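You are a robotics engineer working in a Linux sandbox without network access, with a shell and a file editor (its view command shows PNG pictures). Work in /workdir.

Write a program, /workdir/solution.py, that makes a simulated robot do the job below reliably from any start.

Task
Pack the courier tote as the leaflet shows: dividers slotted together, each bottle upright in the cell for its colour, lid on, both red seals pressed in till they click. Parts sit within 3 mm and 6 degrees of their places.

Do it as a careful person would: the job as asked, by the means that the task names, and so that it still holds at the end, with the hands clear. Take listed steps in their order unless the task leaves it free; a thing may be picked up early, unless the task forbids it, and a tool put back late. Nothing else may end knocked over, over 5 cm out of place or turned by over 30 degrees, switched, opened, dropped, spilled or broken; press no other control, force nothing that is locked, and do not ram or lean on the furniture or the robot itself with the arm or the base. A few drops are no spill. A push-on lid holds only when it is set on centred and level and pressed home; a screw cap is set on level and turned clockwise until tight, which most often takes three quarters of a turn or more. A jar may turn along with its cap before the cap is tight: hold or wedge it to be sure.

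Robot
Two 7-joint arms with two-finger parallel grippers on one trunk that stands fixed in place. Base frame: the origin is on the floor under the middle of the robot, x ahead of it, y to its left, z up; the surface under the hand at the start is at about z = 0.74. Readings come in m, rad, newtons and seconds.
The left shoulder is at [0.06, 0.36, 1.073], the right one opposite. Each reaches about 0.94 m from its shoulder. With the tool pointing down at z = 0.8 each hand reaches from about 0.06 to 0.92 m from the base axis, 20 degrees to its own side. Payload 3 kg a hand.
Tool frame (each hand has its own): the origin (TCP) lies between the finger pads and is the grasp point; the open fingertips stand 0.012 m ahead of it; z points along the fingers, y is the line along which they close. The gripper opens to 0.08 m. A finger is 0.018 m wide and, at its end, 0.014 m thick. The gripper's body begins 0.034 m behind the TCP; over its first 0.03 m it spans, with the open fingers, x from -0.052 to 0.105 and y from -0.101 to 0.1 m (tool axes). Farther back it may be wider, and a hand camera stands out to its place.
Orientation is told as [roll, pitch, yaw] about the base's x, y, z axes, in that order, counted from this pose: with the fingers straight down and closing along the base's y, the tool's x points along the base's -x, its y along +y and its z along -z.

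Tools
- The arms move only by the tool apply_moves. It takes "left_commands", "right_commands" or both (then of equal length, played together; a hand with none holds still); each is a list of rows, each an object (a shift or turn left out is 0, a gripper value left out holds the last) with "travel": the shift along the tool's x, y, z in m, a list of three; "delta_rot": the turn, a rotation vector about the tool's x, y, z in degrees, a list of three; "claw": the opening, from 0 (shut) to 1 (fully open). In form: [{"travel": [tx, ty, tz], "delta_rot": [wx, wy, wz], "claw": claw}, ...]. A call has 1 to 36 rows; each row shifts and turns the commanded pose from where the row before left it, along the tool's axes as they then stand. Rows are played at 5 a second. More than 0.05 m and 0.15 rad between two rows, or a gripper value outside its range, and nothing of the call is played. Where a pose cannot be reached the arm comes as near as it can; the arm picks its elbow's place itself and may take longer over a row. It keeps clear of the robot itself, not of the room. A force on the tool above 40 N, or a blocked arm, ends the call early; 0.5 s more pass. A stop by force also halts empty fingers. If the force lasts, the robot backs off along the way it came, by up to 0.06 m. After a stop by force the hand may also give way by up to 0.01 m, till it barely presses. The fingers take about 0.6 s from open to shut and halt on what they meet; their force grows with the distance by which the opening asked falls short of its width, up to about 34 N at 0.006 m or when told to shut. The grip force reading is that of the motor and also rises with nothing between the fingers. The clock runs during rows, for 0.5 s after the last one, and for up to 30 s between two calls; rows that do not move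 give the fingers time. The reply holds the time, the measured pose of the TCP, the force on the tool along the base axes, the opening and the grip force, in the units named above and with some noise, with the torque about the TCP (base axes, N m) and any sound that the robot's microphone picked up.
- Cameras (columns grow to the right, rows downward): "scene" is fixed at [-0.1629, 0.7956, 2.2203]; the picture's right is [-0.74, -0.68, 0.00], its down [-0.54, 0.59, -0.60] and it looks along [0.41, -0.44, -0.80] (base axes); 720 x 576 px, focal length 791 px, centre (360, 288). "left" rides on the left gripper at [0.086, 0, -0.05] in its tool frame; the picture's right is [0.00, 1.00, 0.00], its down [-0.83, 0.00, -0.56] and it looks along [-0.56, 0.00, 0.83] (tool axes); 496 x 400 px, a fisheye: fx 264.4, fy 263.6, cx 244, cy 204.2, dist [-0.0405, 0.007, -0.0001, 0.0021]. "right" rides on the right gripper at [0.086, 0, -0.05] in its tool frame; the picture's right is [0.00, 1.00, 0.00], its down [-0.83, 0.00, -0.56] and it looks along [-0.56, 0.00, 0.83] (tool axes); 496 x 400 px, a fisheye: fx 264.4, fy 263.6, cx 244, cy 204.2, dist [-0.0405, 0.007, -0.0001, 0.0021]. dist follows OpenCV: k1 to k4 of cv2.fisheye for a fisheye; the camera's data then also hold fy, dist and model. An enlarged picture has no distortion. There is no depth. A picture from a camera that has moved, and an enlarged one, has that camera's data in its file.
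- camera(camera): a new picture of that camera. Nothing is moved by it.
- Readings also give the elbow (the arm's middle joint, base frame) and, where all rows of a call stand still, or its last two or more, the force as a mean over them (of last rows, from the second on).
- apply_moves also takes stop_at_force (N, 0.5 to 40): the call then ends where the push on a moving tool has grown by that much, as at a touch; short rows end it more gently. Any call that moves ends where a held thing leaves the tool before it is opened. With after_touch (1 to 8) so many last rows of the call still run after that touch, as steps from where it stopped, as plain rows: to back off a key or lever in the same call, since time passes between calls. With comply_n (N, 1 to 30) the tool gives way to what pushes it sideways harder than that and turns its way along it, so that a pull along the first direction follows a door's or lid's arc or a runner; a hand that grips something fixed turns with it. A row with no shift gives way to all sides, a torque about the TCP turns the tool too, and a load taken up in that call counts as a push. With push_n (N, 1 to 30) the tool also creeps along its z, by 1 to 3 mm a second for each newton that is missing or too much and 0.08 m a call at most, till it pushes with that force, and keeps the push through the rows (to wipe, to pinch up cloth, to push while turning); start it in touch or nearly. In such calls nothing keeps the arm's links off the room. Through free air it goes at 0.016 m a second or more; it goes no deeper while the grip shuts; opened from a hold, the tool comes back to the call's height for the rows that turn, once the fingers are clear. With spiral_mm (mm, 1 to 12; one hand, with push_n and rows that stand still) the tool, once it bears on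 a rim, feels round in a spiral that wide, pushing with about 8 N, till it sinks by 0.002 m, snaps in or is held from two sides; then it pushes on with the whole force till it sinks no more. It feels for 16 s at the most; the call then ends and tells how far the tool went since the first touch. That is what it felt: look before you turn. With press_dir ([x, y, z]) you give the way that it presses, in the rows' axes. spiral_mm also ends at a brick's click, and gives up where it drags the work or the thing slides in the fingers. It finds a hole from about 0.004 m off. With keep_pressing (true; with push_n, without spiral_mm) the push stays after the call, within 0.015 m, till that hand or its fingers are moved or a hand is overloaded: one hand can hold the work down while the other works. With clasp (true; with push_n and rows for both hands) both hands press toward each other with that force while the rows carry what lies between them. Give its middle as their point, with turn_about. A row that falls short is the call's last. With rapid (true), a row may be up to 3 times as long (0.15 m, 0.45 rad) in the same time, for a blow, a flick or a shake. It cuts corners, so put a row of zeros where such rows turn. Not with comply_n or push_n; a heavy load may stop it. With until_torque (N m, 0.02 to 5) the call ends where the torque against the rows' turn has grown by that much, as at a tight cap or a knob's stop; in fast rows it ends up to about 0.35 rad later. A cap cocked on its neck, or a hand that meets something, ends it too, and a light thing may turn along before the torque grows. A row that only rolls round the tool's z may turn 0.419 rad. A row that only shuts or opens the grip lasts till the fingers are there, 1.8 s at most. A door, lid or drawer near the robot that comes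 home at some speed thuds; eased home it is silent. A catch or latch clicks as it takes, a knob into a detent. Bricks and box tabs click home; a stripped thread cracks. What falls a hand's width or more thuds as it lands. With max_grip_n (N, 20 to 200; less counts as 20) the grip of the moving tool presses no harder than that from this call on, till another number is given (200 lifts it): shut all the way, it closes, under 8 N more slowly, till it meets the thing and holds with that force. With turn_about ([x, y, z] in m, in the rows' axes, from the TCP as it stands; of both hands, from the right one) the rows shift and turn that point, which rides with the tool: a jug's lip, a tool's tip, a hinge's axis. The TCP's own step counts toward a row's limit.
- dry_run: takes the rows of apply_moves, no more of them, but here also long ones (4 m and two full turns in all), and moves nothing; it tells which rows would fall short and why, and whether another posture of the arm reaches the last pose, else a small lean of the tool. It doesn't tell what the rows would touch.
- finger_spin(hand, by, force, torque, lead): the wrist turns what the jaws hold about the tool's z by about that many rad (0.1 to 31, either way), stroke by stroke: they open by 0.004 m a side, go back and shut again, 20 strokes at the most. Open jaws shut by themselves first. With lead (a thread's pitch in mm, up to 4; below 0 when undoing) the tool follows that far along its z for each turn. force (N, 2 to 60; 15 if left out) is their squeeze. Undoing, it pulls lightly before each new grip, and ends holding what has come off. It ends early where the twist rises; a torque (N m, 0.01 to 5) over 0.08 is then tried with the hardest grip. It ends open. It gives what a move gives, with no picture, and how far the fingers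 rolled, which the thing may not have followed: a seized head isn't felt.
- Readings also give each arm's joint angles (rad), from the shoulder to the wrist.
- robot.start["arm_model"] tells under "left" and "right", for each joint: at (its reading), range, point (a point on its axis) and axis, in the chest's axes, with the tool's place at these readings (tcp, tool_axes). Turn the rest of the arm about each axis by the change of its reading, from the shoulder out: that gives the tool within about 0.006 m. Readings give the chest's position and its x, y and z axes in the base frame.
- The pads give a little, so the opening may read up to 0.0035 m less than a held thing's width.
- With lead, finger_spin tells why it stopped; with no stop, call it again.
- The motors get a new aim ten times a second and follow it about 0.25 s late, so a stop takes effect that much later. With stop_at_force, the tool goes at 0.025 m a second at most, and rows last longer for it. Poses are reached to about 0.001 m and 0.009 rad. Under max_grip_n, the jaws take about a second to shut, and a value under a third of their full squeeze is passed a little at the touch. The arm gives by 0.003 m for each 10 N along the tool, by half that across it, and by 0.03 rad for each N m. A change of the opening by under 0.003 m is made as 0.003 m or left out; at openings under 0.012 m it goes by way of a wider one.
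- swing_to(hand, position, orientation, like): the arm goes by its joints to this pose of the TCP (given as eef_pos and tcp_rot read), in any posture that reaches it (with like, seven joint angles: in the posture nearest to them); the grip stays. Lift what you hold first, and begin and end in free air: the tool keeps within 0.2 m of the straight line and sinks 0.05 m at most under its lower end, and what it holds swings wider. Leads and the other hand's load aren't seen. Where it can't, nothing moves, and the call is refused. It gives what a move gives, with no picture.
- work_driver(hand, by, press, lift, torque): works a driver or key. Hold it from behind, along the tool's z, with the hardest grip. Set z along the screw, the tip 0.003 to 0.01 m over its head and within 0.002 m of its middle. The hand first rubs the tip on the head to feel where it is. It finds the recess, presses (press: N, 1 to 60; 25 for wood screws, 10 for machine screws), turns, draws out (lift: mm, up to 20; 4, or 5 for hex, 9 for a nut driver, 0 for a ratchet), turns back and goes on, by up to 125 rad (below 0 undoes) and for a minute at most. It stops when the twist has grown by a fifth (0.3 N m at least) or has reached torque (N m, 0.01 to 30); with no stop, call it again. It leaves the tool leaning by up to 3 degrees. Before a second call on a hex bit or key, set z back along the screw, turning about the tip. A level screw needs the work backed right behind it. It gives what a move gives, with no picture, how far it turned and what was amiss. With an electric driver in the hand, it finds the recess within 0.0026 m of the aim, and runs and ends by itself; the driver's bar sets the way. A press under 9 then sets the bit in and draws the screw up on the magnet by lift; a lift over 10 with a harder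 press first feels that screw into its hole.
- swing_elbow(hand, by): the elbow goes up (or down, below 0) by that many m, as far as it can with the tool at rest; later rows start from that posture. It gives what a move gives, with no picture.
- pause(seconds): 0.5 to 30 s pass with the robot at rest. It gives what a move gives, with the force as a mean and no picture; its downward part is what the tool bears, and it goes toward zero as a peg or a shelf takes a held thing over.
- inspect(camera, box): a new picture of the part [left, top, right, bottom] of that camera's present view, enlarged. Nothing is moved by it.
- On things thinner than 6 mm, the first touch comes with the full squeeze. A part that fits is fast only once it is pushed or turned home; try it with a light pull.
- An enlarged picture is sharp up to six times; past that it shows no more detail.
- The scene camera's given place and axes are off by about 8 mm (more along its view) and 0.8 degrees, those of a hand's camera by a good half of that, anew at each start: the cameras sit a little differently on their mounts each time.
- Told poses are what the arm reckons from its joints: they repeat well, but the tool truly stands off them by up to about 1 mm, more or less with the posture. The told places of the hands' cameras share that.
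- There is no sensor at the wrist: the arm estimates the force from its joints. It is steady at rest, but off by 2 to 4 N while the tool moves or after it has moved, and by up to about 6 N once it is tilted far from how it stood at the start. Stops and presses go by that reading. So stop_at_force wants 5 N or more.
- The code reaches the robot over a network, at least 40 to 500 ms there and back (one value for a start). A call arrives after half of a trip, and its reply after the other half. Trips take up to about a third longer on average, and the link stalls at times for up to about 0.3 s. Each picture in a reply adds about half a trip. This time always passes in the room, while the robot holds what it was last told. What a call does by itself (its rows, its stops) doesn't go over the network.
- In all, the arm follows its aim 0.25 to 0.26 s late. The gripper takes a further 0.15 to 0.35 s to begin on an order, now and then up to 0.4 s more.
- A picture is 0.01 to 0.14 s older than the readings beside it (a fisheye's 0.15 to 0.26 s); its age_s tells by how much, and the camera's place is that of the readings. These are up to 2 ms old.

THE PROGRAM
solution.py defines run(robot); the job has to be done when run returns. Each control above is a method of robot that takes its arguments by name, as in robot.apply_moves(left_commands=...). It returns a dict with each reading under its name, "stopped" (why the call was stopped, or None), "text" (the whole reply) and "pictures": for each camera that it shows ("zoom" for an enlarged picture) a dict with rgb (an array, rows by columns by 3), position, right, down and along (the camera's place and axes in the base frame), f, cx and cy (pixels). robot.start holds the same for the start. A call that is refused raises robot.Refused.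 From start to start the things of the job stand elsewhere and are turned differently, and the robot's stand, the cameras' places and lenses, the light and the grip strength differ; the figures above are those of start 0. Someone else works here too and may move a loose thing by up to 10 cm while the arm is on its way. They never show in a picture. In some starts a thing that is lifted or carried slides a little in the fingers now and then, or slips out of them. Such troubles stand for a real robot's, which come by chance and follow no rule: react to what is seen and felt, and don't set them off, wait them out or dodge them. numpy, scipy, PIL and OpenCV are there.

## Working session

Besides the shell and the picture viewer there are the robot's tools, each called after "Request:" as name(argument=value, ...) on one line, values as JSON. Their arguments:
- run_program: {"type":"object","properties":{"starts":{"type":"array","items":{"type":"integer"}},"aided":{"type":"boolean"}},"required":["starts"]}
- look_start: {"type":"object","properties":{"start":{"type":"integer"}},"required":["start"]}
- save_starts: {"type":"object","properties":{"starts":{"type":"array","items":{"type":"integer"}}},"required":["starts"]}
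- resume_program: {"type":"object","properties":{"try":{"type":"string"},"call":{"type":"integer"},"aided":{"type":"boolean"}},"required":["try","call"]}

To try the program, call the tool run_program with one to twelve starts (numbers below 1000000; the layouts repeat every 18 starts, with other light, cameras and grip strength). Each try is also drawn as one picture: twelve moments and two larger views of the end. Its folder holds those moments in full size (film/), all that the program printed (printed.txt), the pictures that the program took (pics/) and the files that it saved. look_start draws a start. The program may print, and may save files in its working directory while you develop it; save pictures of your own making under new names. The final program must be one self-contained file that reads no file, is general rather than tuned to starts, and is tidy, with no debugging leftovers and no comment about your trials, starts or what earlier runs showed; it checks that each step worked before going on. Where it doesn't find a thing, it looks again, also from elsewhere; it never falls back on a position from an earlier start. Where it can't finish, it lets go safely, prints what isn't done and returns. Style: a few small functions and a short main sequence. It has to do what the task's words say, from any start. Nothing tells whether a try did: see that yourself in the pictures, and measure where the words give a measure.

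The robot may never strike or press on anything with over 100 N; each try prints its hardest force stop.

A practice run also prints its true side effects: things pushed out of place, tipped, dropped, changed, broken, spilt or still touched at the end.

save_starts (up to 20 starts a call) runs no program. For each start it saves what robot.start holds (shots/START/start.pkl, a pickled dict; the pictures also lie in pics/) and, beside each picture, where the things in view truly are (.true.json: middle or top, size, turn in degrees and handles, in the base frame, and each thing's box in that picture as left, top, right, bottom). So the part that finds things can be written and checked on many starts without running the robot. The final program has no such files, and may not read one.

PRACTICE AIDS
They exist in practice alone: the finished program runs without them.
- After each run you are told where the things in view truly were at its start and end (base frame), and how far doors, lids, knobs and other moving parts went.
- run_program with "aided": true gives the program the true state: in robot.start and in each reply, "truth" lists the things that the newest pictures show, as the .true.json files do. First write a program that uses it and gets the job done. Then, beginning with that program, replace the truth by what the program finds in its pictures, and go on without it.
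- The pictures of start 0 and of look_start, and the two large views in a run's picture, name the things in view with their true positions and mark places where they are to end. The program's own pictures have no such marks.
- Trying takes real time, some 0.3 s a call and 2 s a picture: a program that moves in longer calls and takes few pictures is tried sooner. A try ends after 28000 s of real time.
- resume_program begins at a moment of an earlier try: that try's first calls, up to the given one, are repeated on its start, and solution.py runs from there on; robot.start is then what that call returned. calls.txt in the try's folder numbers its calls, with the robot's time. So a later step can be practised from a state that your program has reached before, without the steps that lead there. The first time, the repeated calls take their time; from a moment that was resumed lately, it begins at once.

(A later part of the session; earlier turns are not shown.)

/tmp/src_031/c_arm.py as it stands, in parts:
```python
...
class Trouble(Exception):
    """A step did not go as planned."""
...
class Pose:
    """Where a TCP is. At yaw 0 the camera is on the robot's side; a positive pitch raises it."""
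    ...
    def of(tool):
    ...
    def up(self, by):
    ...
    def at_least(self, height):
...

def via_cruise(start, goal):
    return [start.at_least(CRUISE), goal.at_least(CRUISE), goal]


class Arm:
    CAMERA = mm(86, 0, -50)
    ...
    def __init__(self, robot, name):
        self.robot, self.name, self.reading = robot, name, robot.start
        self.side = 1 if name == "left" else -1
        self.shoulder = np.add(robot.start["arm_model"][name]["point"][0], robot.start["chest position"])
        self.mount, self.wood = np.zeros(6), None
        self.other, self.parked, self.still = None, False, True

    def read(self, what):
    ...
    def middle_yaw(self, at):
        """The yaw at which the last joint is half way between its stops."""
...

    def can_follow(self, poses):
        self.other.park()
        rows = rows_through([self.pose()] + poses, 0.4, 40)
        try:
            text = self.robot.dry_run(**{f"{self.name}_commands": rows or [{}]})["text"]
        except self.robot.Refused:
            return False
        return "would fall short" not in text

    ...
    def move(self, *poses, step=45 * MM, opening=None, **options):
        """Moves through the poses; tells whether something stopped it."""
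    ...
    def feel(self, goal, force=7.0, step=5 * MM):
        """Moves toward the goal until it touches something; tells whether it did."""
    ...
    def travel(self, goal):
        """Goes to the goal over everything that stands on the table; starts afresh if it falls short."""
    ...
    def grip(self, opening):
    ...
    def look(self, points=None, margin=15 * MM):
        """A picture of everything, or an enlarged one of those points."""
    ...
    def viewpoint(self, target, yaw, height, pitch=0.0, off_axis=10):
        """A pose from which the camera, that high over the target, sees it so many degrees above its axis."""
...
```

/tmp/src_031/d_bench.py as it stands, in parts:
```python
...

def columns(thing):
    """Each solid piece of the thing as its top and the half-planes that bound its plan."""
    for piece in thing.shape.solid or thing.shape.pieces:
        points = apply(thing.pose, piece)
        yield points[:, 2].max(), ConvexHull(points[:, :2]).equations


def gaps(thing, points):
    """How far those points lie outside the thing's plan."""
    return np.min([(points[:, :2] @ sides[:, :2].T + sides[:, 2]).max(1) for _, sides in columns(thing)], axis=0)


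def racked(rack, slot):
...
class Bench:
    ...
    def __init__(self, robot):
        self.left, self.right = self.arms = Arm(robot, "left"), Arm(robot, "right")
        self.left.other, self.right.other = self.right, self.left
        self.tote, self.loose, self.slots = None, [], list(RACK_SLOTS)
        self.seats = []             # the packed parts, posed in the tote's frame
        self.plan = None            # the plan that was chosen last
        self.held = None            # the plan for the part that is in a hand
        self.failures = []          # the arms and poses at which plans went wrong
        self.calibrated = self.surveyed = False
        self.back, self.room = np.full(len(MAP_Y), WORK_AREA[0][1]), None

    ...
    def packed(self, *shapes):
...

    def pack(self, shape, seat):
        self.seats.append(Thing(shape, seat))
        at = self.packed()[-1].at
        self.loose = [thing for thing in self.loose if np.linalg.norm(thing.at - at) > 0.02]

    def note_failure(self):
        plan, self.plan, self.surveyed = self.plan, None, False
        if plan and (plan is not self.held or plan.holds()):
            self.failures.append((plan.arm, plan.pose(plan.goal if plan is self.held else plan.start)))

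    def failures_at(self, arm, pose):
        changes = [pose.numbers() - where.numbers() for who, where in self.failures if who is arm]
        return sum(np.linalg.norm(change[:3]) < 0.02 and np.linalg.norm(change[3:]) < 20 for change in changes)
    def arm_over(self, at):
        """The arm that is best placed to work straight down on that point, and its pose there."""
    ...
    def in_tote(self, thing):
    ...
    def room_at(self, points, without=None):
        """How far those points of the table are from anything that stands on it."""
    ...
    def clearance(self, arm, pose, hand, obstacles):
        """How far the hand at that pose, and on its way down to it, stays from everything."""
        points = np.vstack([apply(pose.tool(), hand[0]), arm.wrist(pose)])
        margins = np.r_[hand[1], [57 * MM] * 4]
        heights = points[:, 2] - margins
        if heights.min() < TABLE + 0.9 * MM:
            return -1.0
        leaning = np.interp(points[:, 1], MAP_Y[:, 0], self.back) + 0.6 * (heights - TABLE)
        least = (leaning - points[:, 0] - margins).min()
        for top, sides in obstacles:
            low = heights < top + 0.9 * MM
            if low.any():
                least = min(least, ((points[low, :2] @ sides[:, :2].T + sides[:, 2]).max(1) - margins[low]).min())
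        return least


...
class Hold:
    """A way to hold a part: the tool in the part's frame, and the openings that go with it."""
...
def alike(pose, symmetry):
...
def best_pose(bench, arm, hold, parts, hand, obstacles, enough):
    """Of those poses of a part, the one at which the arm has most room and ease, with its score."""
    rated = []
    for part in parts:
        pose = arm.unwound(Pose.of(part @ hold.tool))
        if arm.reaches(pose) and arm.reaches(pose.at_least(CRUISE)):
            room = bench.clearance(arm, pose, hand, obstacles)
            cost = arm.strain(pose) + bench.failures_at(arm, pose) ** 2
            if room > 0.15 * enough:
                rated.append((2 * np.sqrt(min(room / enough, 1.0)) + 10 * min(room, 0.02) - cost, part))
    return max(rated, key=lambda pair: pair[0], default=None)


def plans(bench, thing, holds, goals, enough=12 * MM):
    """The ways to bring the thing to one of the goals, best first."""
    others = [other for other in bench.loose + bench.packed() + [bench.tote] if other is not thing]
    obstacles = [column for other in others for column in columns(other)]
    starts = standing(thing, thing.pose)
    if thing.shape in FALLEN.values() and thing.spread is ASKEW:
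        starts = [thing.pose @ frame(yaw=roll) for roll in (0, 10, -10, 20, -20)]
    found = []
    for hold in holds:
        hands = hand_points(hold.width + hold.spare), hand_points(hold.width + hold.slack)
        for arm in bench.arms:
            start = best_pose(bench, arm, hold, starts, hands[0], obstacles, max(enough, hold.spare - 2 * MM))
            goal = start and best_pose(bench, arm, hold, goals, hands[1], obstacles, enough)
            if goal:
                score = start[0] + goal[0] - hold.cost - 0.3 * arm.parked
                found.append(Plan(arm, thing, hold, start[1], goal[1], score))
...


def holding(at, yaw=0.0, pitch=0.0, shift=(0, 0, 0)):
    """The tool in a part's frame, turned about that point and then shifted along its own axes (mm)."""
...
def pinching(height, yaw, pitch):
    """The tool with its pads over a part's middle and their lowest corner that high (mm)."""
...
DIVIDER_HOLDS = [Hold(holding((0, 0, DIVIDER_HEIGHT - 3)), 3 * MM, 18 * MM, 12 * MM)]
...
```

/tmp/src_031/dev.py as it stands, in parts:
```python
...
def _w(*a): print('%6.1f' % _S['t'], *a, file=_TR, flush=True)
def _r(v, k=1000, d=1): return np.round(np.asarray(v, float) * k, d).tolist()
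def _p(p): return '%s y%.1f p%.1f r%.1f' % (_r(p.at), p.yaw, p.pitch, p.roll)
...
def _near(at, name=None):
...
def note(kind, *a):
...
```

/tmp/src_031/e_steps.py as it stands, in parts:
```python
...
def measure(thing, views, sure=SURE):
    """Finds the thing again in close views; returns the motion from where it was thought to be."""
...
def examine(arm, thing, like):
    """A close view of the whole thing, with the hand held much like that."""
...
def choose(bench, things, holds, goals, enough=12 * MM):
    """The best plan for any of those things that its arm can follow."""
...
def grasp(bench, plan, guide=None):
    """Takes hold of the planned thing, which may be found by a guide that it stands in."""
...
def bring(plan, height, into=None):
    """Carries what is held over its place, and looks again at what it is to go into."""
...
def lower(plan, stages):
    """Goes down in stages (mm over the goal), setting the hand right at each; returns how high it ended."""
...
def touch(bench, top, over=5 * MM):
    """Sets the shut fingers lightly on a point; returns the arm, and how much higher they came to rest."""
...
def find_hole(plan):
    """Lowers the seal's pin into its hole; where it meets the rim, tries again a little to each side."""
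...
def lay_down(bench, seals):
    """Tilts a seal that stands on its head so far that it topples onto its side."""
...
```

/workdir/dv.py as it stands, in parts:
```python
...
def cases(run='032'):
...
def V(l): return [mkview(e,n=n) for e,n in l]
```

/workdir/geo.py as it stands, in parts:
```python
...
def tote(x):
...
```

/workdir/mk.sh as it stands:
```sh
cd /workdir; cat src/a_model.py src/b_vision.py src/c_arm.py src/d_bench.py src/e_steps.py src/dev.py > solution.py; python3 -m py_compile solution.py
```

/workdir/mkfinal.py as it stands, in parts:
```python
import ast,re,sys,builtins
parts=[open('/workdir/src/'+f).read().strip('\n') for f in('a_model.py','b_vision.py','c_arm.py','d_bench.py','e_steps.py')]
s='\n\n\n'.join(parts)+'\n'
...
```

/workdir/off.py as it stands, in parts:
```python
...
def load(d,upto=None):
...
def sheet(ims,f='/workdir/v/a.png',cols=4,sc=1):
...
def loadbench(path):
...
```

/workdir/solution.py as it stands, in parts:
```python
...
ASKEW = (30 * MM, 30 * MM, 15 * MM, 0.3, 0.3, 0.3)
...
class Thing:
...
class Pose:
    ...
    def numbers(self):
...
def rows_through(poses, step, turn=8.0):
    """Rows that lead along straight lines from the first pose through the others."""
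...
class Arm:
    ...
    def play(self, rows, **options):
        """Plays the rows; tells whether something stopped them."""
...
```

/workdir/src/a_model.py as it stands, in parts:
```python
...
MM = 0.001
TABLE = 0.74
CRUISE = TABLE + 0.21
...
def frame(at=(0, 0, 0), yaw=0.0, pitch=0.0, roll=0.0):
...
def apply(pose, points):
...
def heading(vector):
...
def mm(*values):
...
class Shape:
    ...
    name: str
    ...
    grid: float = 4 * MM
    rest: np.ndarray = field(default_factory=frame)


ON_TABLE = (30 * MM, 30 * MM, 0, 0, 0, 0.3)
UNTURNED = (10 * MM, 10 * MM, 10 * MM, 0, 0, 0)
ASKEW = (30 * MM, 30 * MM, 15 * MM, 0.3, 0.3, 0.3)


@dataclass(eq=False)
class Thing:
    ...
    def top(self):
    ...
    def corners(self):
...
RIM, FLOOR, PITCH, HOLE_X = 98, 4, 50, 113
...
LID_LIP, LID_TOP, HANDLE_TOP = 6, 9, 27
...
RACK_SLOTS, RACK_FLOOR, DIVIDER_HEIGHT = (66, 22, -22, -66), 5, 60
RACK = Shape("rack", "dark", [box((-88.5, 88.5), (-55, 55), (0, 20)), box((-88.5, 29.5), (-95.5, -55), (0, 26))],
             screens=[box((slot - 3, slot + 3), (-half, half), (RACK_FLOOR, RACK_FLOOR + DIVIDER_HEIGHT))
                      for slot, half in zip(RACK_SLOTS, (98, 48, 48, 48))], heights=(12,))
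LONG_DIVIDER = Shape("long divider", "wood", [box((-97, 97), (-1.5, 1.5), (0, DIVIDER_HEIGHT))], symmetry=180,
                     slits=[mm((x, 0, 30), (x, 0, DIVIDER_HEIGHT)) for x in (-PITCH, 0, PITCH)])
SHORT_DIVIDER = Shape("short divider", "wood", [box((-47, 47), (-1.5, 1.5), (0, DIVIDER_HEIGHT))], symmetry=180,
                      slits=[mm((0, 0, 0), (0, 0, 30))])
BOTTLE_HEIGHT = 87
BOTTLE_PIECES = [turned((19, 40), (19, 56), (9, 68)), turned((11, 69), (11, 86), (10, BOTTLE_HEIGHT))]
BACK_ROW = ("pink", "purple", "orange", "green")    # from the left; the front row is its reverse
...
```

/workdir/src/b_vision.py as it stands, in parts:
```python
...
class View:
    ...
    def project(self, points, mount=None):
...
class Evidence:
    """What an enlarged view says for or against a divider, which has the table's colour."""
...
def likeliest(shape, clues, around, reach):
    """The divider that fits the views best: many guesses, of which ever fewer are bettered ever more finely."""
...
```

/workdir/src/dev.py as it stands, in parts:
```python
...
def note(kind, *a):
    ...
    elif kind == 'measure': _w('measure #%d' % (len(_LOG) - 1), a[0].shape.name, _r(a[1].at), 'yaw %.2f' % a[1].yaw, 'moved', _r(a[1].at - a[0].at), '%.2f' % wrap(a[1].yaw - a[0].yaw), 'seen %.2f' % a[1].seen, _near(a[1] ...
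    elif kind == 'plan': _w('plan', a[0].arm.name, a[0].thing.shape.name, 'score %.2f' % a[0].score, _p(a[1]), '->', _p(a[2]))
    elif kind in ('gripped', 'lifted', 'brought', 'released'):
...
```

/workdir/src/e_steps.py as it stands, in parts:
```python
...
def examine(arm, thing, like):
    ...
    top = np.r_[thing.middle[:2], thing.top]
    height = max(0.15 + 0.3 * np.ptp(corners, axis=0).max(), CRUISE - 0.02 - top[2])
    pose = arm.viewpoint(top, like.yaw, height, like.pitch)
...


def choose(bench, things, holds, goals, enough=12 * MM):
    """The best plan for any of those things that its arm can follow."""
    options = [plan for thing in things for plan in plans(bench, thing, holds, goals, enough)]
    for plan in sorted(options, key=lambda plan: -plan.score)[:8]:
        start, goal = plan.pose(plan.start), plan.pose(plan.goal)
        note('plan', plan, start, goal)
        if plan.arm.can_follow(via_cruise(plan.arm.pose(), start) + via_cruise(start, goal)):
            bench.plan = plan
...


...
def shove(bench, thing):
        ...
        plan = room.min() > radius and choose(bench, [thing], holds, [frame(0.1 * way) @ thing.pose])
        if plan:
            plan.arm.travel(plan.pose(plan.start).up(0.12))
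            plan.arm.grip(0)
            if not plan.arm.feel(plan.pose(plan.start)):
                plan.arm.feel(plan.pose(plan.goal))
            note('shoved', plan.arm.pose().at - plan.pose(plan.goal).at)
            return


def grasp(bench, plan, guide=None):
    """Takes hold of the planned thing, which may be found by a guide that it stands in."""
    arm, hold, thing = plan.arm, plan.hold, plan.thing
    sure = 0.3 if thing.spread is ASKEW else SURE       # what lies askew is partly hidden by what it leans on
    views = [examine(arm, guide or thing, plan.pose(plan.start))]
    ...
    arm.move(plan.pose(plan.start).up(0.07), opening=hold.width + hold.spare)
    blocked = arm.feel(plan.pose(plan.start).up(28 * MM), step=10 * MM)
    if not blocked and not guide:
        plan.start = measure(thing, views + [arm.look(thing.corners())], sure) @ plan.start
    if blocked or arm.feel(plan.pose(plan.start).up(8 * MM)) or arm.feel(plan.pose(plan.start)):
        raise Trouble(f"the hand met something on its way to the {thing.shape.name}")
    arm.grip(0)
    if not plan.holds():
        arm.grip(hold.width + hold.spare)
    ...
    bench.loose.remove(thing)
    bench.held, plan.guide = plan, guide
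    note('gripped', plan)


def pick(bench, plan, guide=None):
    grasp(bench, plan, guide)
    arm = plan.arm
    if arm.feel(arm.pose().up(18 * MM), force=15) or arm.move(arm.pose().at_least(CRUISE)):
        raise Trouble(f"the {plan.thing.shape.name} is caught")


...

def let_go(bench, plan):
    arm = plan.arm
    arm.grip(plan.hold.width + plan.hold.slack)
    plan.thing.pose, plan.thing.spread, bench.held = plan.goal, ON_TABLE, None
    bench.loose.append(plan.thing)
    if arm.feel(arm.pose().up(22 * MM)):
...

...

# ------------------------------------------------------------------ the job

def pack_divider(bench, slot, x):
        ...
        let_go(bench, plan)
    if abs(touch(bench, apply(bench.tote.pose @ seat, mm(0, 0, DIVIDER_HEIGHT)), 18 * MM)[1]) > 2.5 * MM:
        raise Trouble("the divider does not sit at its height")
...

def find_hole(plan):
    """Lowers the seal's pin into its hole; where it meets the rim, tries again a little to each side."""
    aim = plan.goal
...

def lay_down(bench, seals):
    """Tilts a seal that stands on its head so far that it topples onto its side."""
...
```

View /workdir/v/a.png

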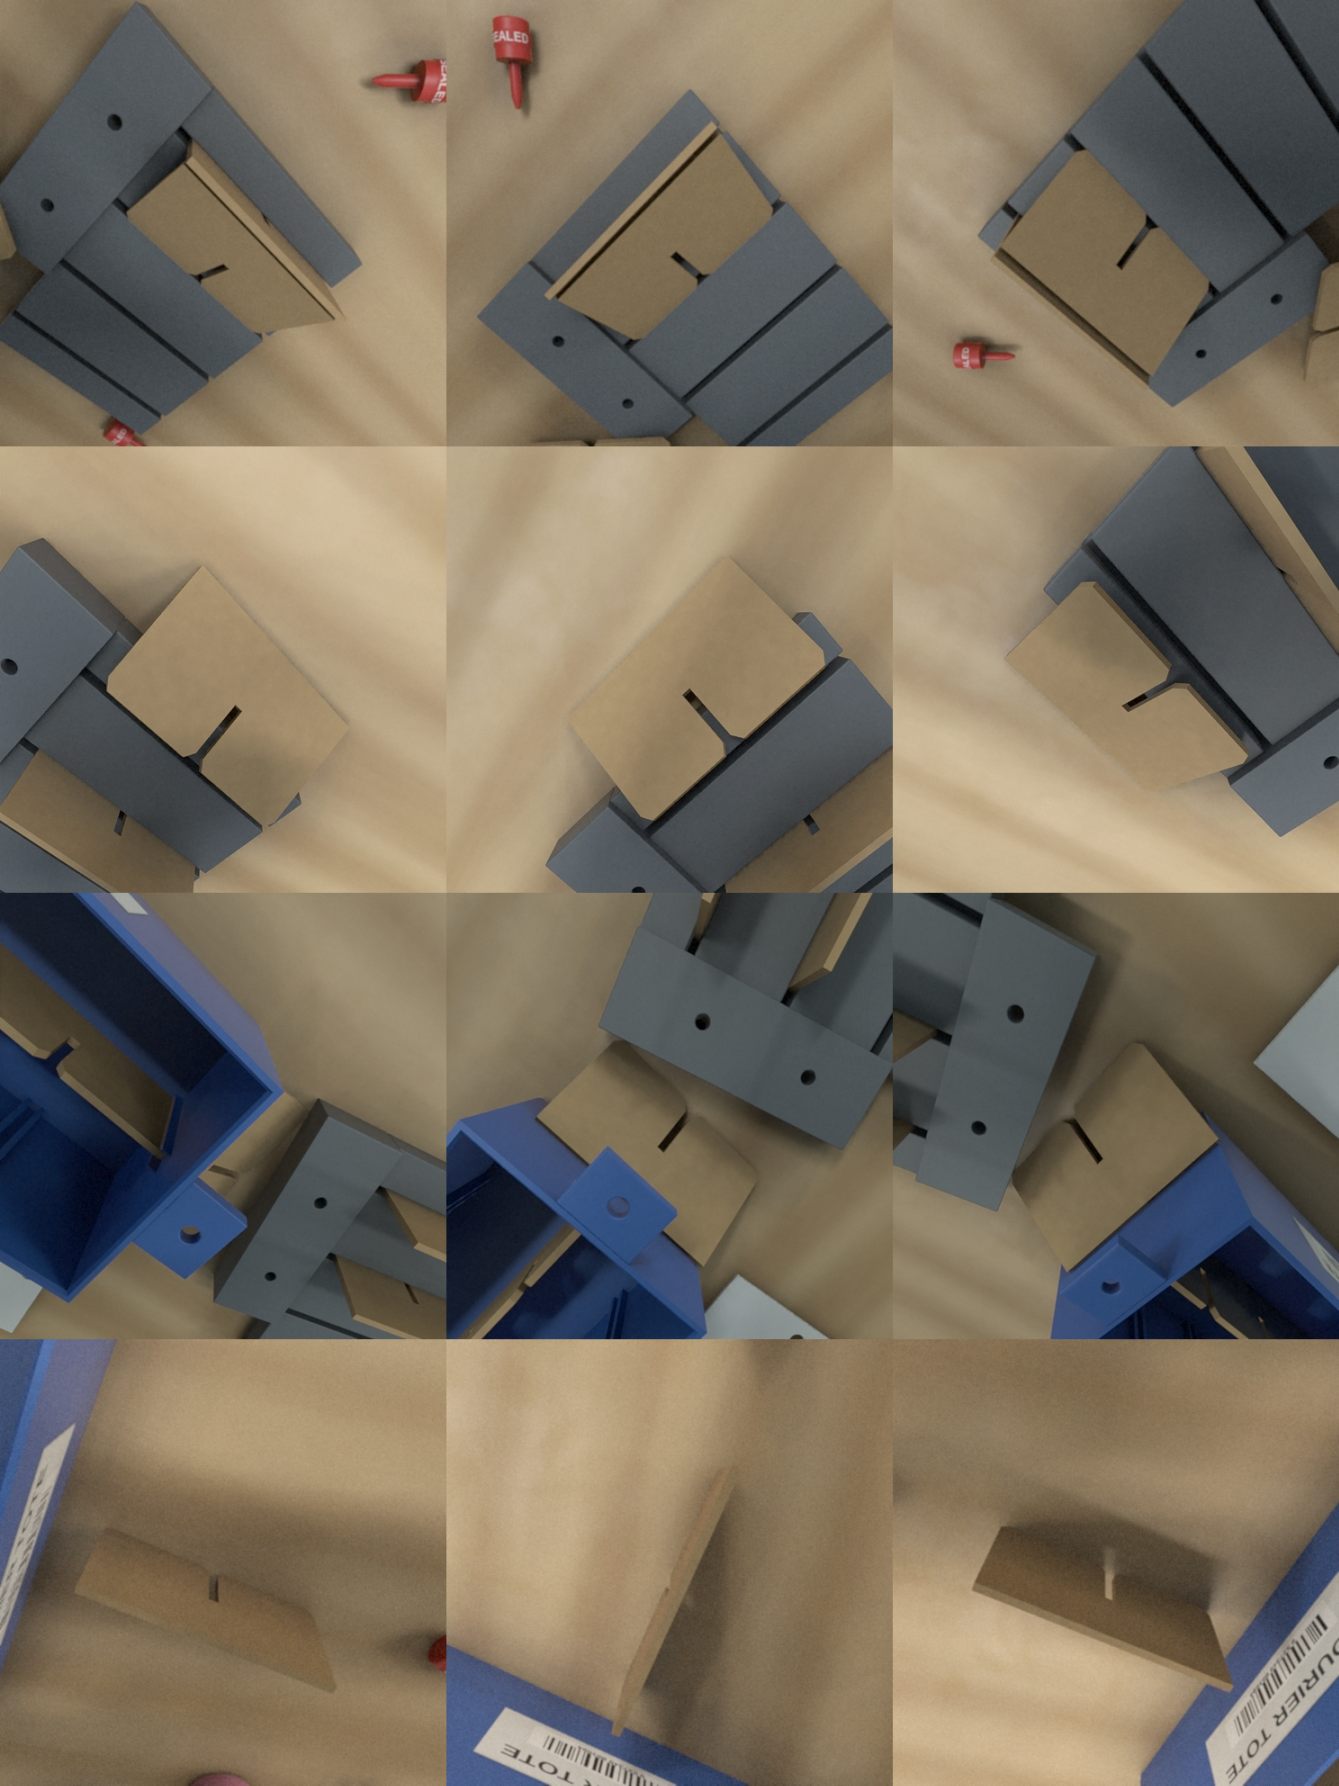

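```bash
cd /workdir && rm -rf /tmp/src_032 && cp -r src /tmp/src_032 && python3 - <<'E'
import re
def sub(f, a, b, n=1):
    s=open(f).read(); assert s.count(a)>=1, (f,a); 
    if n==1: assert s.count(a)==1,(f,a,s.count(a))
    open(f,'w').write(s.replace(a,b))
A,B,C,D,E=['src/'+f for f in('a_model.py','b_vision.py','c_arm.py','d_bench.py','e_steps.py')]
# model
sub(A,'''    rest: np.ndarray = field(default_factory=frame)

''','''    rest: np.ndarray = field(default_factory=frame)

    @property
    def half(self):
        """Half its length."""
        return self.pieces[0][:, 0].max()

''')
sub(A,'''BOTTLE_HEIGHT = 87
''','''TOPS = (0, LID_TOP, 20, 26, RIM)        # heights of the table, the lid, the rack's two parts and the tote
BOTTLE_HEIGHT = 87
''')
# arm
sub(C,'''def via_cruise(start, goal):
    return [start.at_least(CRUISE), goal.at_least(CRUISE), goal]


''','')
sub(C,"self.mount, self.wood = np.zeros(6), None","self.mount, self.wood, self.cruise = np.zeros(6), None, CRUISE")
sub(C,'''    def can_follow(self, poses):''','''    def route(self, start, goal):
        return [start.at_least(self.cruise), goal.at_least(self.cruise), goal]

    def can_follow(self, poses):''')
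sub(C,"via_cruise(","self.route(",0)
# bench
sub(D,'''def columns(thing):
    """Each solid piece of the thing as its top and the half-planes that bound its plan."""
    for piece in thing.shape.solid or thing.shape.pieces:
        points = apply(thing.pose, piece)
        yield points[:, 2].max(), ConvexHull(points[:, :2]).equations


def gaps(thing, points):
    """How far those points lie outside the thing's plan."""
    return np.min([(points[:, :2] @ sides[:, :2].T + sides[:, 2]).max(1) for _, sides in columns(thing)], axis=0)
''','''def columns(thing, sweep=0):
    """Each solid piece of the thing, swept by that shift, as its top and the half-planes that bound its plan."""
    for piece in thing.shape.solid or thing.shape.pieces:
        points = apply(thing.pose, piece)
        yield points[:, 2].max(), ConvexHull(np.vstack([points, points + sweep])[:, :2]).equations


def outside(sides, points):
    return (points[:, :2] @ sides[:, :2].T + sides[:, 2]).max(1)


def gaps(thing, points):
    """How far those points lie outside the thing's plan."""
    return np.min([outside(sides, points) for _, sides in columns(thing)], axis=0)
''')
sub(D,"((points[low, :2] @ sides[:, :2].T + sides[:, 2]).max(1) - margins[low]).min()","(outside(sides, points[low]) - margins[low]).min()")
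sub(D,"self.tote, self.loose, self.slots = None, [], list(RACK_SLOTS)\n","self.tote, self.loose = None, []\n        self.slots = set(RACK_SLOTS)    # those whose divider has not been touched\n        self.trail = []             # where the divider in work has been, the latest first\n")
sub(D,'''    def pack(self, shape, seat):''','''    def others(self, thing=None):
        return [other for other in self.loose + self.packed() + [self.tote] if other is not thing]

    def pack(self, shape, seat):''')
sub(D,'''            self.failures.append((plan.arm, plan.pose(plan.goal if plan is self.held else plan.start)))
''','''            self.failures.append((plan.arm, plan.pose(plan.goal if plan is self.held else plan.start)))
        elif plan:
            self.trail.insert(0, np.r_[plan.arm.pose().at[:2], TABLE + 0.04])
''')
sub(D,"pose.at_least(CRUISE)","pose.at_least(arm.cruise)")
sub(D,'''def plans(bench, thing, holds, goals, enough=12 * MM):
    """The ways to bring the thing to one of the goals, best first."""
    others = [other for other in bench.loose + bench.packed() + [bench.tote] if other is not thing]
    obstacles = [column for other in others for column in columns(other)]
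''','''def plans(bench, thing, holds, goals, enough=12 * MM, obstacles=None):
    """The ways to bring the thing to one of the goals, best first."""
    obstacles = obstacles or [column for other in bench.others(thing) for column in columns(other)]
''')
open(D,'a').write('''

def divider_holds(divider):
    """A divider that lies flat is held by its long edges; any other by its faces, at its top or at a corner."""
    lean, x = divider.pose[2, 1], divider.shape.half / MM - 8
    if abs(lean) > 0.9999:
        under = frame(mm(0, -1.5 * lean, DIVIDER_HEIGHT / 2), roll=-90 * lean)
        return [Hold(under @ frame(mm(25 * end, 0, 0)) @ pinching(1, 90 - 90 * end, pitch), DIVIDER_HEIGHT * MM,
                     16 * MM, 14 * MM, abs(pitch - 45) / 40) for end in (1, -1) for pitch in (35, 45, 55)]
    grips = [(0, DIVIDER_HEIGHT - 3, 0)] + [(x, z, pitch + more) for z, pitch in ((DIVIDER_HEIGHT - 8, 45), (8, 135))
                                            for more in (-45, -15, 0, 15)]
    return [Hold(frame(yaw=end) @ holding((x, 0, z), 0, pitch) @ frame(yaw=side), 3 * MM, (18 + 40 * abs(lean)) * MM,
                 12 * MM, x / 200) for x, z, pitch in grips for end in (0, 180) for side in (0, 180)]
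''')
# steps
sub(E,"CRUISE - 0.02 - top[2]","arm.cruise - 0.02 - top[2]")
sub(E,'''def choose(bench, things, holds, goals, enough=12 * MM):''','''def choose(bench, things, holds, goals, enough=12 * MM, obstacles=None):''')
sub(E,"for plan in plans(bench, thing, holds, goals, enough)]\n    for plan in sorted","for plan in plans(bench, thing, holds, goals, enough, obstacles)]\n    for plan in sorted")
sub(E,"plan.arm.can_follow(via_cruise(plan.arm.pose(), start) + via_cruise(start, goal))","plan.arm.can_follow(plan.arm.route(plan.arm.pose(), start) + plan.arm.route(start, goal))")
sub(E,'''        if plan:
            plan.arm.travel(plan.pose(plan.start).up(0.12))
            plan.arm.grip(0)
            if not plan.arm.feel(plan.pose(plan.start)):
                plan.arm.feel(plan.pose(plan.goal))
            note('shoved', plan.arm.pose().at - plan.pose(plan.goal).at)
            return
''','''        if plan:
            sweep(plan)
            return


def sweep(plan):
    """Leads the shut fingers from the plan's start to its goal."""
    plan.arm.travel(plan.pose(plan.start).up(0.12))
    plan.arm.grip(0)
    if not plan.arm.feel(plan.pose(plan.start)):
        plan.arm.feel(plan.pose(plan.goal))
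    note('shoved', plan.arm.pose().at - plan.pose(plan.goal).at, plan.arm.read('wrist_force'))
''')
sub(E,'''    blocked = arm.feel(plan.pose(plan.start).up(28 * MM), step=10 * MM)
    if not blocked and not guide:
        plan.start = measure(thing, views + [arm.look(thing.corners())], sure) @ plan.start
    if blocked or arm.feel(plan.pose(plan.start).up(8 * MM)) or arm.feel(plan.pose(plan.start)):
        raise Trouble(f"the hand met something on its way to the {thing.shape.name}")
    arm.grip(0)
''','''    approach(plan, 28)
    if not guide:
        plan.start = measure(thing, views + [arm.look(thing.corners())], sure) @ plan.start
    plan.guide = guide
    close_on(bench, plan)


def approach(plan, *heights):
    for height in heights:
        if plan.arm.feel(plan.pose(plan.start).up(height * MM), step=(10 if height > 20 else 5) * MM):
            raise Trouble(f"the hand met something on its way to the {plan.thing.shape.name}")


def close_on(bench, plan):
    arm, hold, thing = plan.arm, plan.hold, plan.thing
    approach(plan, 8, 0)
    arm.grip(0)
''')
sub(E,"    bench.held, plan.guide = plan, guide\n","    bench.held = plan\n")
sub(E,'''def pick(bench, plan, guide=None):
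    grasp(bench, plan, guide)
    arm = plan.arm
    if arm.feel(arm.pose().up(18 * MM), force=15) or arm.move(arm.pose().at_least(CRUISE)):
        raise Trouble(f"the {plan.thing.shape.name} is caught")
''','''def lift(plan):
    arm = plan.arm
    if arm.feel(arm.pose().up(18 * MM), force=15) or arm.move(arm.pose().at_least(arm.cruise)):
        raise Trouble(f"the {plan.thing.shape.name} is caught")


def pick(bench, plan, guide=None):
    grasp(bench, plan, guide)
    lift(plan)
''')
s=open(E).read()
fh=s[s.index('def find_hole(plan):'):s.index('def lay_down(')]
s=s.replace(fh,'')
s=s.replace('def let_go(bench, plan):','''def find_hole(plan, step):
    """Lowers what is held into its hole; where it meets the rim, tries again a step to each side."""
    aim = plan.goal
    for way in ((0, 0, 0), (1, 0, 0), (-1, 0, 0), (0, 1, 0), (0, -1, 0)):
        plan.goal = frame(step * np.array(way)) @ aim
        if lower(plan, (26, 15, 0)) < 6 * MM:
            return
    raise Trouble(f"the {plan.thing.shape.name} did not go in")


def let_go(bench, plan):''')
s=s.replace("    find_hole(plan)\n","    find_hole(plan, 1.2 * MM)\n")
old=s[s.index('# ------------------------------------------------------------------ the job'):s.index('    if abs(touch(bench, apply(bench.tote.pose @ seat')]
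new='''# ------------------------------------------------------------------ bringing back a fallen divider

def sight(bench, shape, at, reach):
    """Looks at a place from several sides; returns the divider that most likely lies within reach of it."""
    arm, _ = bench.arm_over(at)
    square, clues = at + max(1.1 * shape.half, 0.8 * reach) * np.array(list(product((-1, 1), (-1, 1), [0]))), []
    for turn, pitch in ((100, 0), (35, 25), (-35, -10), (-100, 0)):
        height = max(0.16 + reach, arm.cruise + 0.03 - at[2])
        pose = arm.viewpoint(at, arm.middle_yaw(at) + turn * arm.side, height, pitch)
        if pose:
            arm.travel(pose)
            clues.append(Evidence(arm.look(square), bench.others()))
    if not clues:
        raise Trouble(f"the {shape.name} is out of reach")
    divider = likeliest(shape, clues, at, reach)
    note('sight', divider, at, reach)
    return divider


def find_divider(bench, shape, places):
    for at, reach in product(places, (0.045, 0.13)):
        divider = sight(bench, shape, at, reach)
        if divider.seen > 0.08 and np.linalg.norm(divider.middle - at) > 0.025:
            divider = sight(bench, shape, divider.middle, 0.045)
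        if divider.seen > 0.15:
            bench.trail.insert(0, divider.middle)
            return settled(divider)
    raise Trouble(f"the {shape.name} is not to be seen")


def settled(divider):
    """Lays a divider that was found nearly flat on one of the known tops exactly onto it."""
    middle, lean = divider.middle, divider.pose[2, 1]
    level = min(TABLE + mm(*TOPS) + 1.5 * MM, key=lambda z: abs(z - middle[2] + MM))
    if np.abs(divider.corners()[:, 2] - level).max() < 8 * MM:
        divider.pose = (frame([*middle[:2], level], divider.yaw, roll=90 * np.sign(lean))
                        @ frame(mm(0, 0, -DIVIDER_HEIGHT / 2)))
    return divider


def offset(divider, pose):
    """Where the divider's foot is in the frame of that pose, if it stands upright and in line with it."""
    local = np.linalg.inv(pose) @ divider.pose
    return local[:3, 3] if local[2, 2] > 0.99 and abs(local[0, 0]) > 0.99 else np.full(3, np.inf)


def rerack(bench, divider, rack, homes):
    """Sets the divider into a slot, upright if a hand can do that, or else on end; tells whether it could."""
    holds, half = divider_holds(divider), divider.shape.half
    upright = [pose for home in homes for pose in alike(home, 180)]
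    on_end = [pose @ frame((0, 0, half), pitch=pitch) @ frame(mm(0, 0, -DIVIDER_HEIGHT / 2))
              for pose in upright for pitch in (90, -90)]
    plan = choose(bench, [divider], holds, upright) or choose(bench, [divider], holds, on_end)
    if plan:
        arm, start = plan.arm, plan.pose(plan.start)
        plan.goal = measure(rack, [examine(arm, rack, Pose(rack.at, start.yaw))]) @ plan.goal
        arm.travel(start.up(0.07))
        arm.grip(plan.hold.width + plan.hold.spare)
        approach(plan, 28)
        close_on(bench, plan)
        lift(plan)
        bring(plan, 0.05)
        find_hole(plan, 2.5 * MM)
        let_go(bench, plan)
    return bool(plan)


def slide_out(bench, divider):
    """Pushes the divider along one of its edges, with the shut fingers, to where it has more room."""
    face = apply(divider.pose, list(product(np.linspace(-1, 1, 7) * divider.shape.half, [0], mm(0, 15, 30, 45, 60))))
    ways = [frame(divider.middle, heading(sign * axis)) for axis in divider.pose.T[[0, 2], :3] for sign in (1, -1)]

    def merit(way, length):
        end = face + length * way[:3, 0]
        return min(bench.room_at(end, divider).min(), 0.04) - 0.05 * (length + np.hypot(*end.mean(0)[:2] - (0.55, 0)))

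    for way, length in sorted(product(ways, mm(*range(40, 240, 20))), key=lambda option: -merit(*option)):
        swept = [column for other in bench.others(divider) for column in columns(other, -length * way[:3, 0])]
        if any(((face[:, 2] < top - 5 * MM) & (outside(sides, face) < -4 * MM)).any() for top, sides in swept):
            continue
        local = apply(np.linalg.inv(way), face) + (0, 0, way[2, 3] - TABLE)
        behind = np.linalg.inv(divider.pose) @ way @ frame((local[:, 0].min() - 0.022, 0, TABLE - way[2, 3]))
        holds = [Hold(behind @ frame((0, y, 0)) @ pinching(top + 1.2, yaw, pitch), 0, 0, 0, 40 * abs(y) + abs(pitch) / 30)
                 for x, y, z in local if x < local[:, 0].min() + 8 * MM for top in TOPS if 1 < z / MM - top < 30
                 for yaw in range(0, 360, 90) for pitch in (-15, 0, 15, 30)]
        plan = choose(bench, [divider], holds, [divider.pose], 6 * MM, swept + list(columns(divider)))
        if plan:
            plan.goal = divider.pose = frame((length + 0.01) * way[:3, 0]) @ plan.start
            bench.trail.insert(0, divider.middle)
            sweep(plan)
            return
    raise Trouble(f"no hand can get at the {divider.shape.name}")


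def retrieve(bench, shape, rack, seat):
    """Finds a divider that has gone astray, and stands it in the rack again unless it is in its seat."""
    for arm in bench.arms:
        arm.cruise = max(CRUISE, TABLE + 0.11 + 2 * shape.half)
    for _ in range(8):
        homes = [racked(rack, slot).pose for slot in RACK_SLOTS if slot not in bench.slots]
        along = np.linspace(apply(seat, mm(0, 0, 60)), homes[-1][:3, 3] + mm(0, 0, 30), 3)
        divider = find_divider(bench, shape, [*bench.trail[:2], *along])
        if (np.abs(offset(divider, seat)) < mm(6, 6, 20)).all():
            return divider
        bench.loose.append(divider)
        for home in homes:
            if (np.abs(offset(divider, home)) < mm(15, 6, 6)).all():
                divider.pose = home @ frame(offset(divider, home) * [1, 0, 0])
                return divider
        if not rerack(bench, divider, rack, homes):
            slide_out(bench, divider)
        bench.trail.insert(0, divider.middle)
        bench.loose.remove(divider)
    raise Trouble(f"the {shape.name} is not back in the rack")


# ------------------------------------------------------------------ the job

def pack_divider(bench, slot, x):
    shape, yaw, short = (LONG_DIVIDER, 0, 8) if slot == RACK_SLOTS[0] else (SHORT_DIVIDER, 90, 17)
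    seat, rack = frame(mm(x, 0, FLOOR), yaw), next(iter(bench.of(RACK)), None)
    if rack is None:
        raise Trouble("the rack is not to be seen")
    if slot in bench.slots:
        divider = min(bench.of(shape), key=lambda thing: np.linalg.norm(thing.at - racked(rack, slot).at))
        divider.pose = racked(rack, slot).pose
    else:
        divider = retrieve(bench, shape, rack, bench.tote.pose @ seat)
    bench.trail, bench.left.cruise, bench.right.cruise = [divider.middle], CRUISE, CRUISE
    if not bench.in_tote(divider):
        plan = choose(bench, [divider], DIVIDER_HOLDS, alike(bench.tote.pose @ seat @ frame(mm(0, 0, short)), 180))
        if plan is None:
            raise Trouble("no hand can bring the divider to the tote")
        bench.slots.discard(slot)
        pick(bench, plan, rack)
        bring(plan, 0.125, bench.tote)
        if lower(plan, (102 - short, 82 - short, 67 - short, 6, 0)) > 6 * MM:
            raise Trouble("the divider did not go in")
        let_go(bench, plan)
'''
s=s.replace(old,new)
open(E,'w').write(s)
sub('src/dev.py',"    elif kind == 'plan':","""    elif kind == 'sight':
        t = a[0]; T = [x for x in _S['truth'] if x['name'] == t.shape.name]
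        _w('sight #%d' % (len(_LOG) - 1), _r(a[1], d=0), a[2], 'score %.3f' % t.seen, _r(t.middle), 'yaw %.1f tilt %.1f' % (t.yaw, np.degrees(np.arccos(t.pose[2, 2]))), 'z', _r([t.corners()[:, 2].min(), t.top]), _near(t.middle, t.shape.name))
    elif kind == 'plan':""")
E
python3 mkfinal.py; grep -n "def lift\|lift" src/*.py | grep -v "lifts" | head -30
```

```text
unused ['_', '__init__', 'run']
undefined []
long fit 32
1715 lines; long: [1439]
src/b_vision.py:209:def plan_of(view, shape, lift=0):
src/b_vision.py:213:    layers = [view.sample(mask, np.dstack([x, y, np.full(x.shape, TABLE + (lift + h) * MM)]))
src/b_vision.py:226:def guesses(view, shape, count, lift):
src/b_vision.py:228:    x, y, plan = plan_of(view, shape, lift)
src/b_vision.py:239:        at = (x[cell], y[cell], TABLE + lift * MM)
src/b_vision.py:268:def detect(views, shape, count=1, lift=0, spread=ON_TABLE):
src/b_vision.py:269:    """The things of that shape, about lift mm over the table, whose outline the views confirm; best seen first."""
src/b_vision.py:271:             for guess in guesses(view, shape, count + 1, lift)]
src/d_bench.py:97:        haunts = [(shape, lift) for lift in (0, RIM - LID_LIP + LID_TOP, 20) for shape in (SEAL, UPENDED)]
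src/d_bench.py:131:            found = detect(views, LID, lift=RIM - LID_LIP)
src/d_bench.py:163:            for shape, lift in haunts:
src/d_bench.py:165:                    found += [thing for views in groups for thing in detect(views, shape, count, lift, spread)
src/d_bench.py:185:        self.search([views], 1, [(LID, 0)], [(LID, lift) for lift in (10, 95, 50)])
src/dev.py:26:    elif kind in ('gripped', 'lifted', 'brought', 'released'):
src/e_steps.py:147:def lift(plan):
src/e_steps.py:155:    lift(plan)
src/e_steps.py:300:        lift(plan)
```

```bash
cd /workdir && python3 - <<'E'
import re
f='src/e_steps.py'; s=open(f).read()
s=s.replace('def lift(plan)','def take_up(plan)').replace('    lift(plan)','    take_up(plan)')
s=s.replace('''            bench.trail.insert(0, divider.middle)
            sweep(plan)''','''            sweep(plan)''')
s=s.replace('''        holds = [Hold(behind @ frame((0, y, 0)) @ pinching(top + 1.2, yaw, pitch), 0, 0, 0, 40 * abs(y) + abs(pitch) / 30)
''','''        holds = [Hold(behind @ frame((0, y, 0)) @ pinching(top + 1.2, yaw, pitch), 0, 0, 0, 40 * abs(y) + abs(pitch) / 30)
''')
open(f,'w').write(s)
E
cat > x_drop2.py <<'E'

import random as _rnd
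_D = dict(armed=False, tried=set(), bench=None)
_take_up = take_up
def take_up(plan):
    if not _D['armed']: return _take_up(plan)
    _D['armed'] = False; arm = plan.arm
    arm.feel(arm.pose().up(18 * MM), force=15)
    if _rnd.random() < 0.4:
        rows = rows_through([arm.pose(), arm.pose().at_least(CRUISE)], 0.045) + [{}]; k = _rnd.choice([0, 1, 1, 2])
    else:
        arm.move(arm.pose().at_least(CRUISE))
        rows = rows_through([arm.pose()] + arm.route(arm.pose(), plan.pose(plan.goal).up(0.125)), 0.045) + [{}]; k = _rnd.randrange(max(1, len(rows) - 3))
    rows[k] = dict(rows[k], claw=0.15); _w('##### drop', plan.thing.shape.name, 'row', k, len(rows))
    arm.play(rows[:k + 4] + [{}]); arm.grip(0)
    raise Trouble('DROPPED')
_pd = pack_divider
def pack_divider(bench, slot, x):
    if slot not in _D['tried']:
        _D['tried'].add(slot); _D['armed'] = _rnd.random() < (0.35 if slot == 66 else 0.6) or slot == -66
    _pd(bench, slot, x); _w('##### packed', slot); print('packed', slot)
_steps = steps
def steps(): return list(_steps())[:4]
_run0 = _run
def persist(bench, step, arguments, troubles, _p=persist):
    n = [0]
    def limited(*a):
        n[0] += 1
        if n[0] > 4: raise SystemExit
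        return step(*a)
    limited.__name__ = step.__name__
    try: return _p(bench, limited, arguments, troubles)
    except SystemExit: return False
def _run(robot):
    _rnd.seed(int(robot.start['pictures']['left']['rgb'].sum()))
    _run0(robot)
E
sh mk.sh; cat x_drop2.py >> solution.py; python3 -m py_compile solution.py
cat > t49.py <<'E'
from dv import *
exec(open('src/e_steps.py').read())
def note(k,*a):
    if k=='plan': print('   plan',a[0].arm.name,'%.2f'%a[0].score,np.round(a[1].numbers()*[1e3,1e3,1e3,1,1,1]).tolist(),np.round(a[2].numbers()*[1e3,1e3,1e3,1,1,1]).tolist())
Arm.can_follow=lambda s,p:True
class Done(Exception): pass
def examine(*a): raise Done
def sweep(plan): print('   push',np.round(1000*(plan.goal-plan.start)[:3,3])); raise Done
C=cases(); cache=pickle.load(open('/tmp/t49.pkl','rb')) if os.path.exists('/tmp/t49.pkl') else {}
for k in (map(int,sys.argv[1:]) if sys.argv[1:] else range(len(C))):
    c=C[k]; T=c['truth']; shape=LONG_DIVIDER if 'long' in T['name'] else SHORT_DIVIDER; tc=np.array(T['centre'])
    b=loadbench(c['bench'])
    if k not in cache:
        cache[k]=likeliest(shape,[Evidence(v,b.others()) for v in V(c['close'])],tc+[0.01,-0.01,0],0.045).pose; pickle.dump(cache,open('/tmp/t49.pkl','wb'))
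    d=settled(Thing(shape,cache[k].copy(),1,ASKEW)); b.loose.append(d); rack=b.of(RACK)[0]; t0=time.time()
    for a in b.arms: a.cruise=max(CRUISE,TABLE+0.11+2*shape.half)
    homes=[racked(rack,s).pose for s in RACK_SLOTS if s not in b.slots]
    print(k,T['name'],'tilt',T['tilt'],T['foot_top_z'],'lean %.3f'%d.pose[2,1],[np.round(1000*offset(d,h),1).tolist() for h in homes if np.abs(offset(d,h)).max()<0.02])
    try:
        if not rerack(b,d,rack,homes): slide_out(b,d)
    except Done: pass
    except Trouble as e: print('   ',e)
    print('    %.0f s'%(time.time()-t0),flush=True)
E
time python3 t49.py
```

```text
0 long divider tilt 90 [0.744, 0.842] lean -0.867 []
    no hand can get at the long divider
    0 s
1 short divider tilt 99 [0.74, 0.777] lean -0.963 []
   plan left 4.16 [698.0, 291.0, 779.0, -33.0, 0.0, 0.0] [698.0, 291.0, 779.0, -33.0, 0.0, 0.0]
   push [-49. -75.   0.]
    1 s
2 short divider tilt 50 [0.758, 0.799] lean -0.763 []
   plan left 3.66 [603.0, 428.0, 779.0, -91.0, 0.0, 0.0] [603.0, 428.0, 779.0, -91.0, 0.0, 0.0]
   push [  -4. -190.    0.]
    1 s
3 short divider tilt 90 [0.74, 0.743] lean 1.000 []
    no hand can get at the short divider
    0 s
4 short divider tilt 0 [0.745, 0.805] lean 0.003 [[1.4, 0.3, 0.3]]
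   plan left 4.38 [498.0, 247.0, 802.0, -105.0, 1.0, 0.0] [584.0, 223.0, 802.0, -105.0, 0.0, 0.0]
    1 s
5 short divider tilt 120 [0.74, 0.772] lean 0.880 []
   plan right 4.21 [472.0, 254.0, 773.0, 165.0, 0.0, 0.0] [472.0, 254.0, 773.0, 165.0, 0.0, 0.0]
   push [-68.  18.   0.]
    3 s
6 short divider tilt 14 [0.813, 0.892] lean -0.092 []
   plan left 4.37 [699.0, 129.0, 880.0, -2.0, 14.0, 5.0] [750.0, 404.0, 802.0, -105.0, 0.0, 0.0]
    1 s
7 short divider tilt 9 [0.74, 0.8] lean 0.161 []
    no hand can get at the short divider
    18 s
8 short divider tilt 50 [0.758, 0.799] lean -0.758 []
   plan left 3.68 [644.0, 178.0, 779.0, -90.0, 0.0, 0.0] [644.0, 178.0, 779.0, -90.0, 0.0, 0.0]
   push [ -1. 150.   0.]
    1 s
9 short divider tilt 90 [0.74, 0.743] lean 1.000 []
   plan left 2.40 [634.0, 296.0, 755.0, -94.0, -15.0, 0.0] [634.0, 296.0, 755.0, -94.0, -15.0, 0.0]
   push [-170.   12.    0.]
    1 s
10 short divider tilt 16 [0.809, 0.892] lean 0.057 []
   plan left 4.38 [561.0, 105.0, 877.0, -8.0, -16.0, 3.0] [742.0, 296.0, 802.0, -90.0, 0.0, 0.0]
    1 s
11 short divider tilt 120 [0.74, 0.772] lean -0.877 []
   plan left 4.25 [562.0, 272.0, 773.0, 0.0, 0.0, -0.0] [562.0, 272.0, 773.0, 0.0, 0.0, -0.0]
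   push [-70.  -0.   0.]
    3 s
12 short divider tilt 0 [0.74, 0.8] lean 0.011 []
   plan left 4.40 [538.0, 20.0, 802.0, -104.0, -0.0, 1.0] [699.0, 299.0, 802.0, -95.0, 0.0, 0.0]
    0 s
13 short divider tilt 90 [0.76, 0.763] lean -1.000 []
   plan left 3.67 [606.0, 338.0, 776.0, 85.0, 45.0, 0.0] [582.0, 309.0, 819.0, -185.0, -45.0, -0.0]
    0 s
14 short divider tilt 38 [0.76, 0.82] lean 0.600 []
   plan left 2.53 [552.0, 224.0, 813.0, -59.0, -8.0, 37.0] [603.0, 312.0, 797.0, -53.0, 0.0, 0.0]
    0 s
15 short divider tilt 50 [0.758, 0.799] lean -0.766 []
   plan left 3.63 [591.0, 433.0, 779.0, -95.0, 0.0, 0.0] [591.0, 433.0, 779.0, -95.0, 0.0, 0.0]
   push [ -16. -169.    0.]
    1 s
16 short divider tilt 47 [0.74, 0.783] lean -0.760 []
    no hand can get at the short divider
    0 s
17 short divider tilt 50 [0.758, 0.799] lean -0.769 []
   plan left 1.58 [629.0, 338.0, 779.0, -79.0, 0.0, 0.0] [629.0, 338.0, 779.0, -79.0, 0.0, 0.0]
   push [-31. 167.   0.]
    1 s
real	2m55.821s
user	2m53.855s
sys	0m1.832s
```

```bash
cd /workdir && cat > t50.py <<'E'
from dv import *
C=cases(); cache=pickle.load(open('/tmp/t49.pkl','rb')); ims=[]
for k in map(int,sys.argv[1:]):
    c=C[k]; shape=LONG_DIVIDER if 'long' in c['truth']['name'] else SHORT_DIVIDER; b=loadbench(c['bench']); d=Thing(shape,cache[k])
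    for v in V(c['close'])[:3]:
        im=np.uint8(255*(v.lens['rgb']/255)**0.7)[...,::-1].copy(); cv2.polylines(im,[cv2.convexHull(np.int32(v.project(d.corners())))],True,(0,255,0))
        ims.append(cv2.copyMakeBorder(im,0,496-im.shape[0],0,496-im.shape[1],0))
    im=np.zeros((496,496,3),np.uint8); P=lambda p:np.int32((p[:,:2]-d.middle[:2])*[1000,-1000]+248)
    for t in b.others()+[d]:
        for piece in t.shape.solid or t.shape.pieces: cv2.polylines(im,[cv2.convexHull(P(apply(t.pose,piece)))],True,(0,255,0) if t is d else (200,200,200))
    ims.append(im)
sheet(ims,cols=4,sc=0.75)
E
python3 t50.py 0 3 7 16
```

```text
(no output)
```

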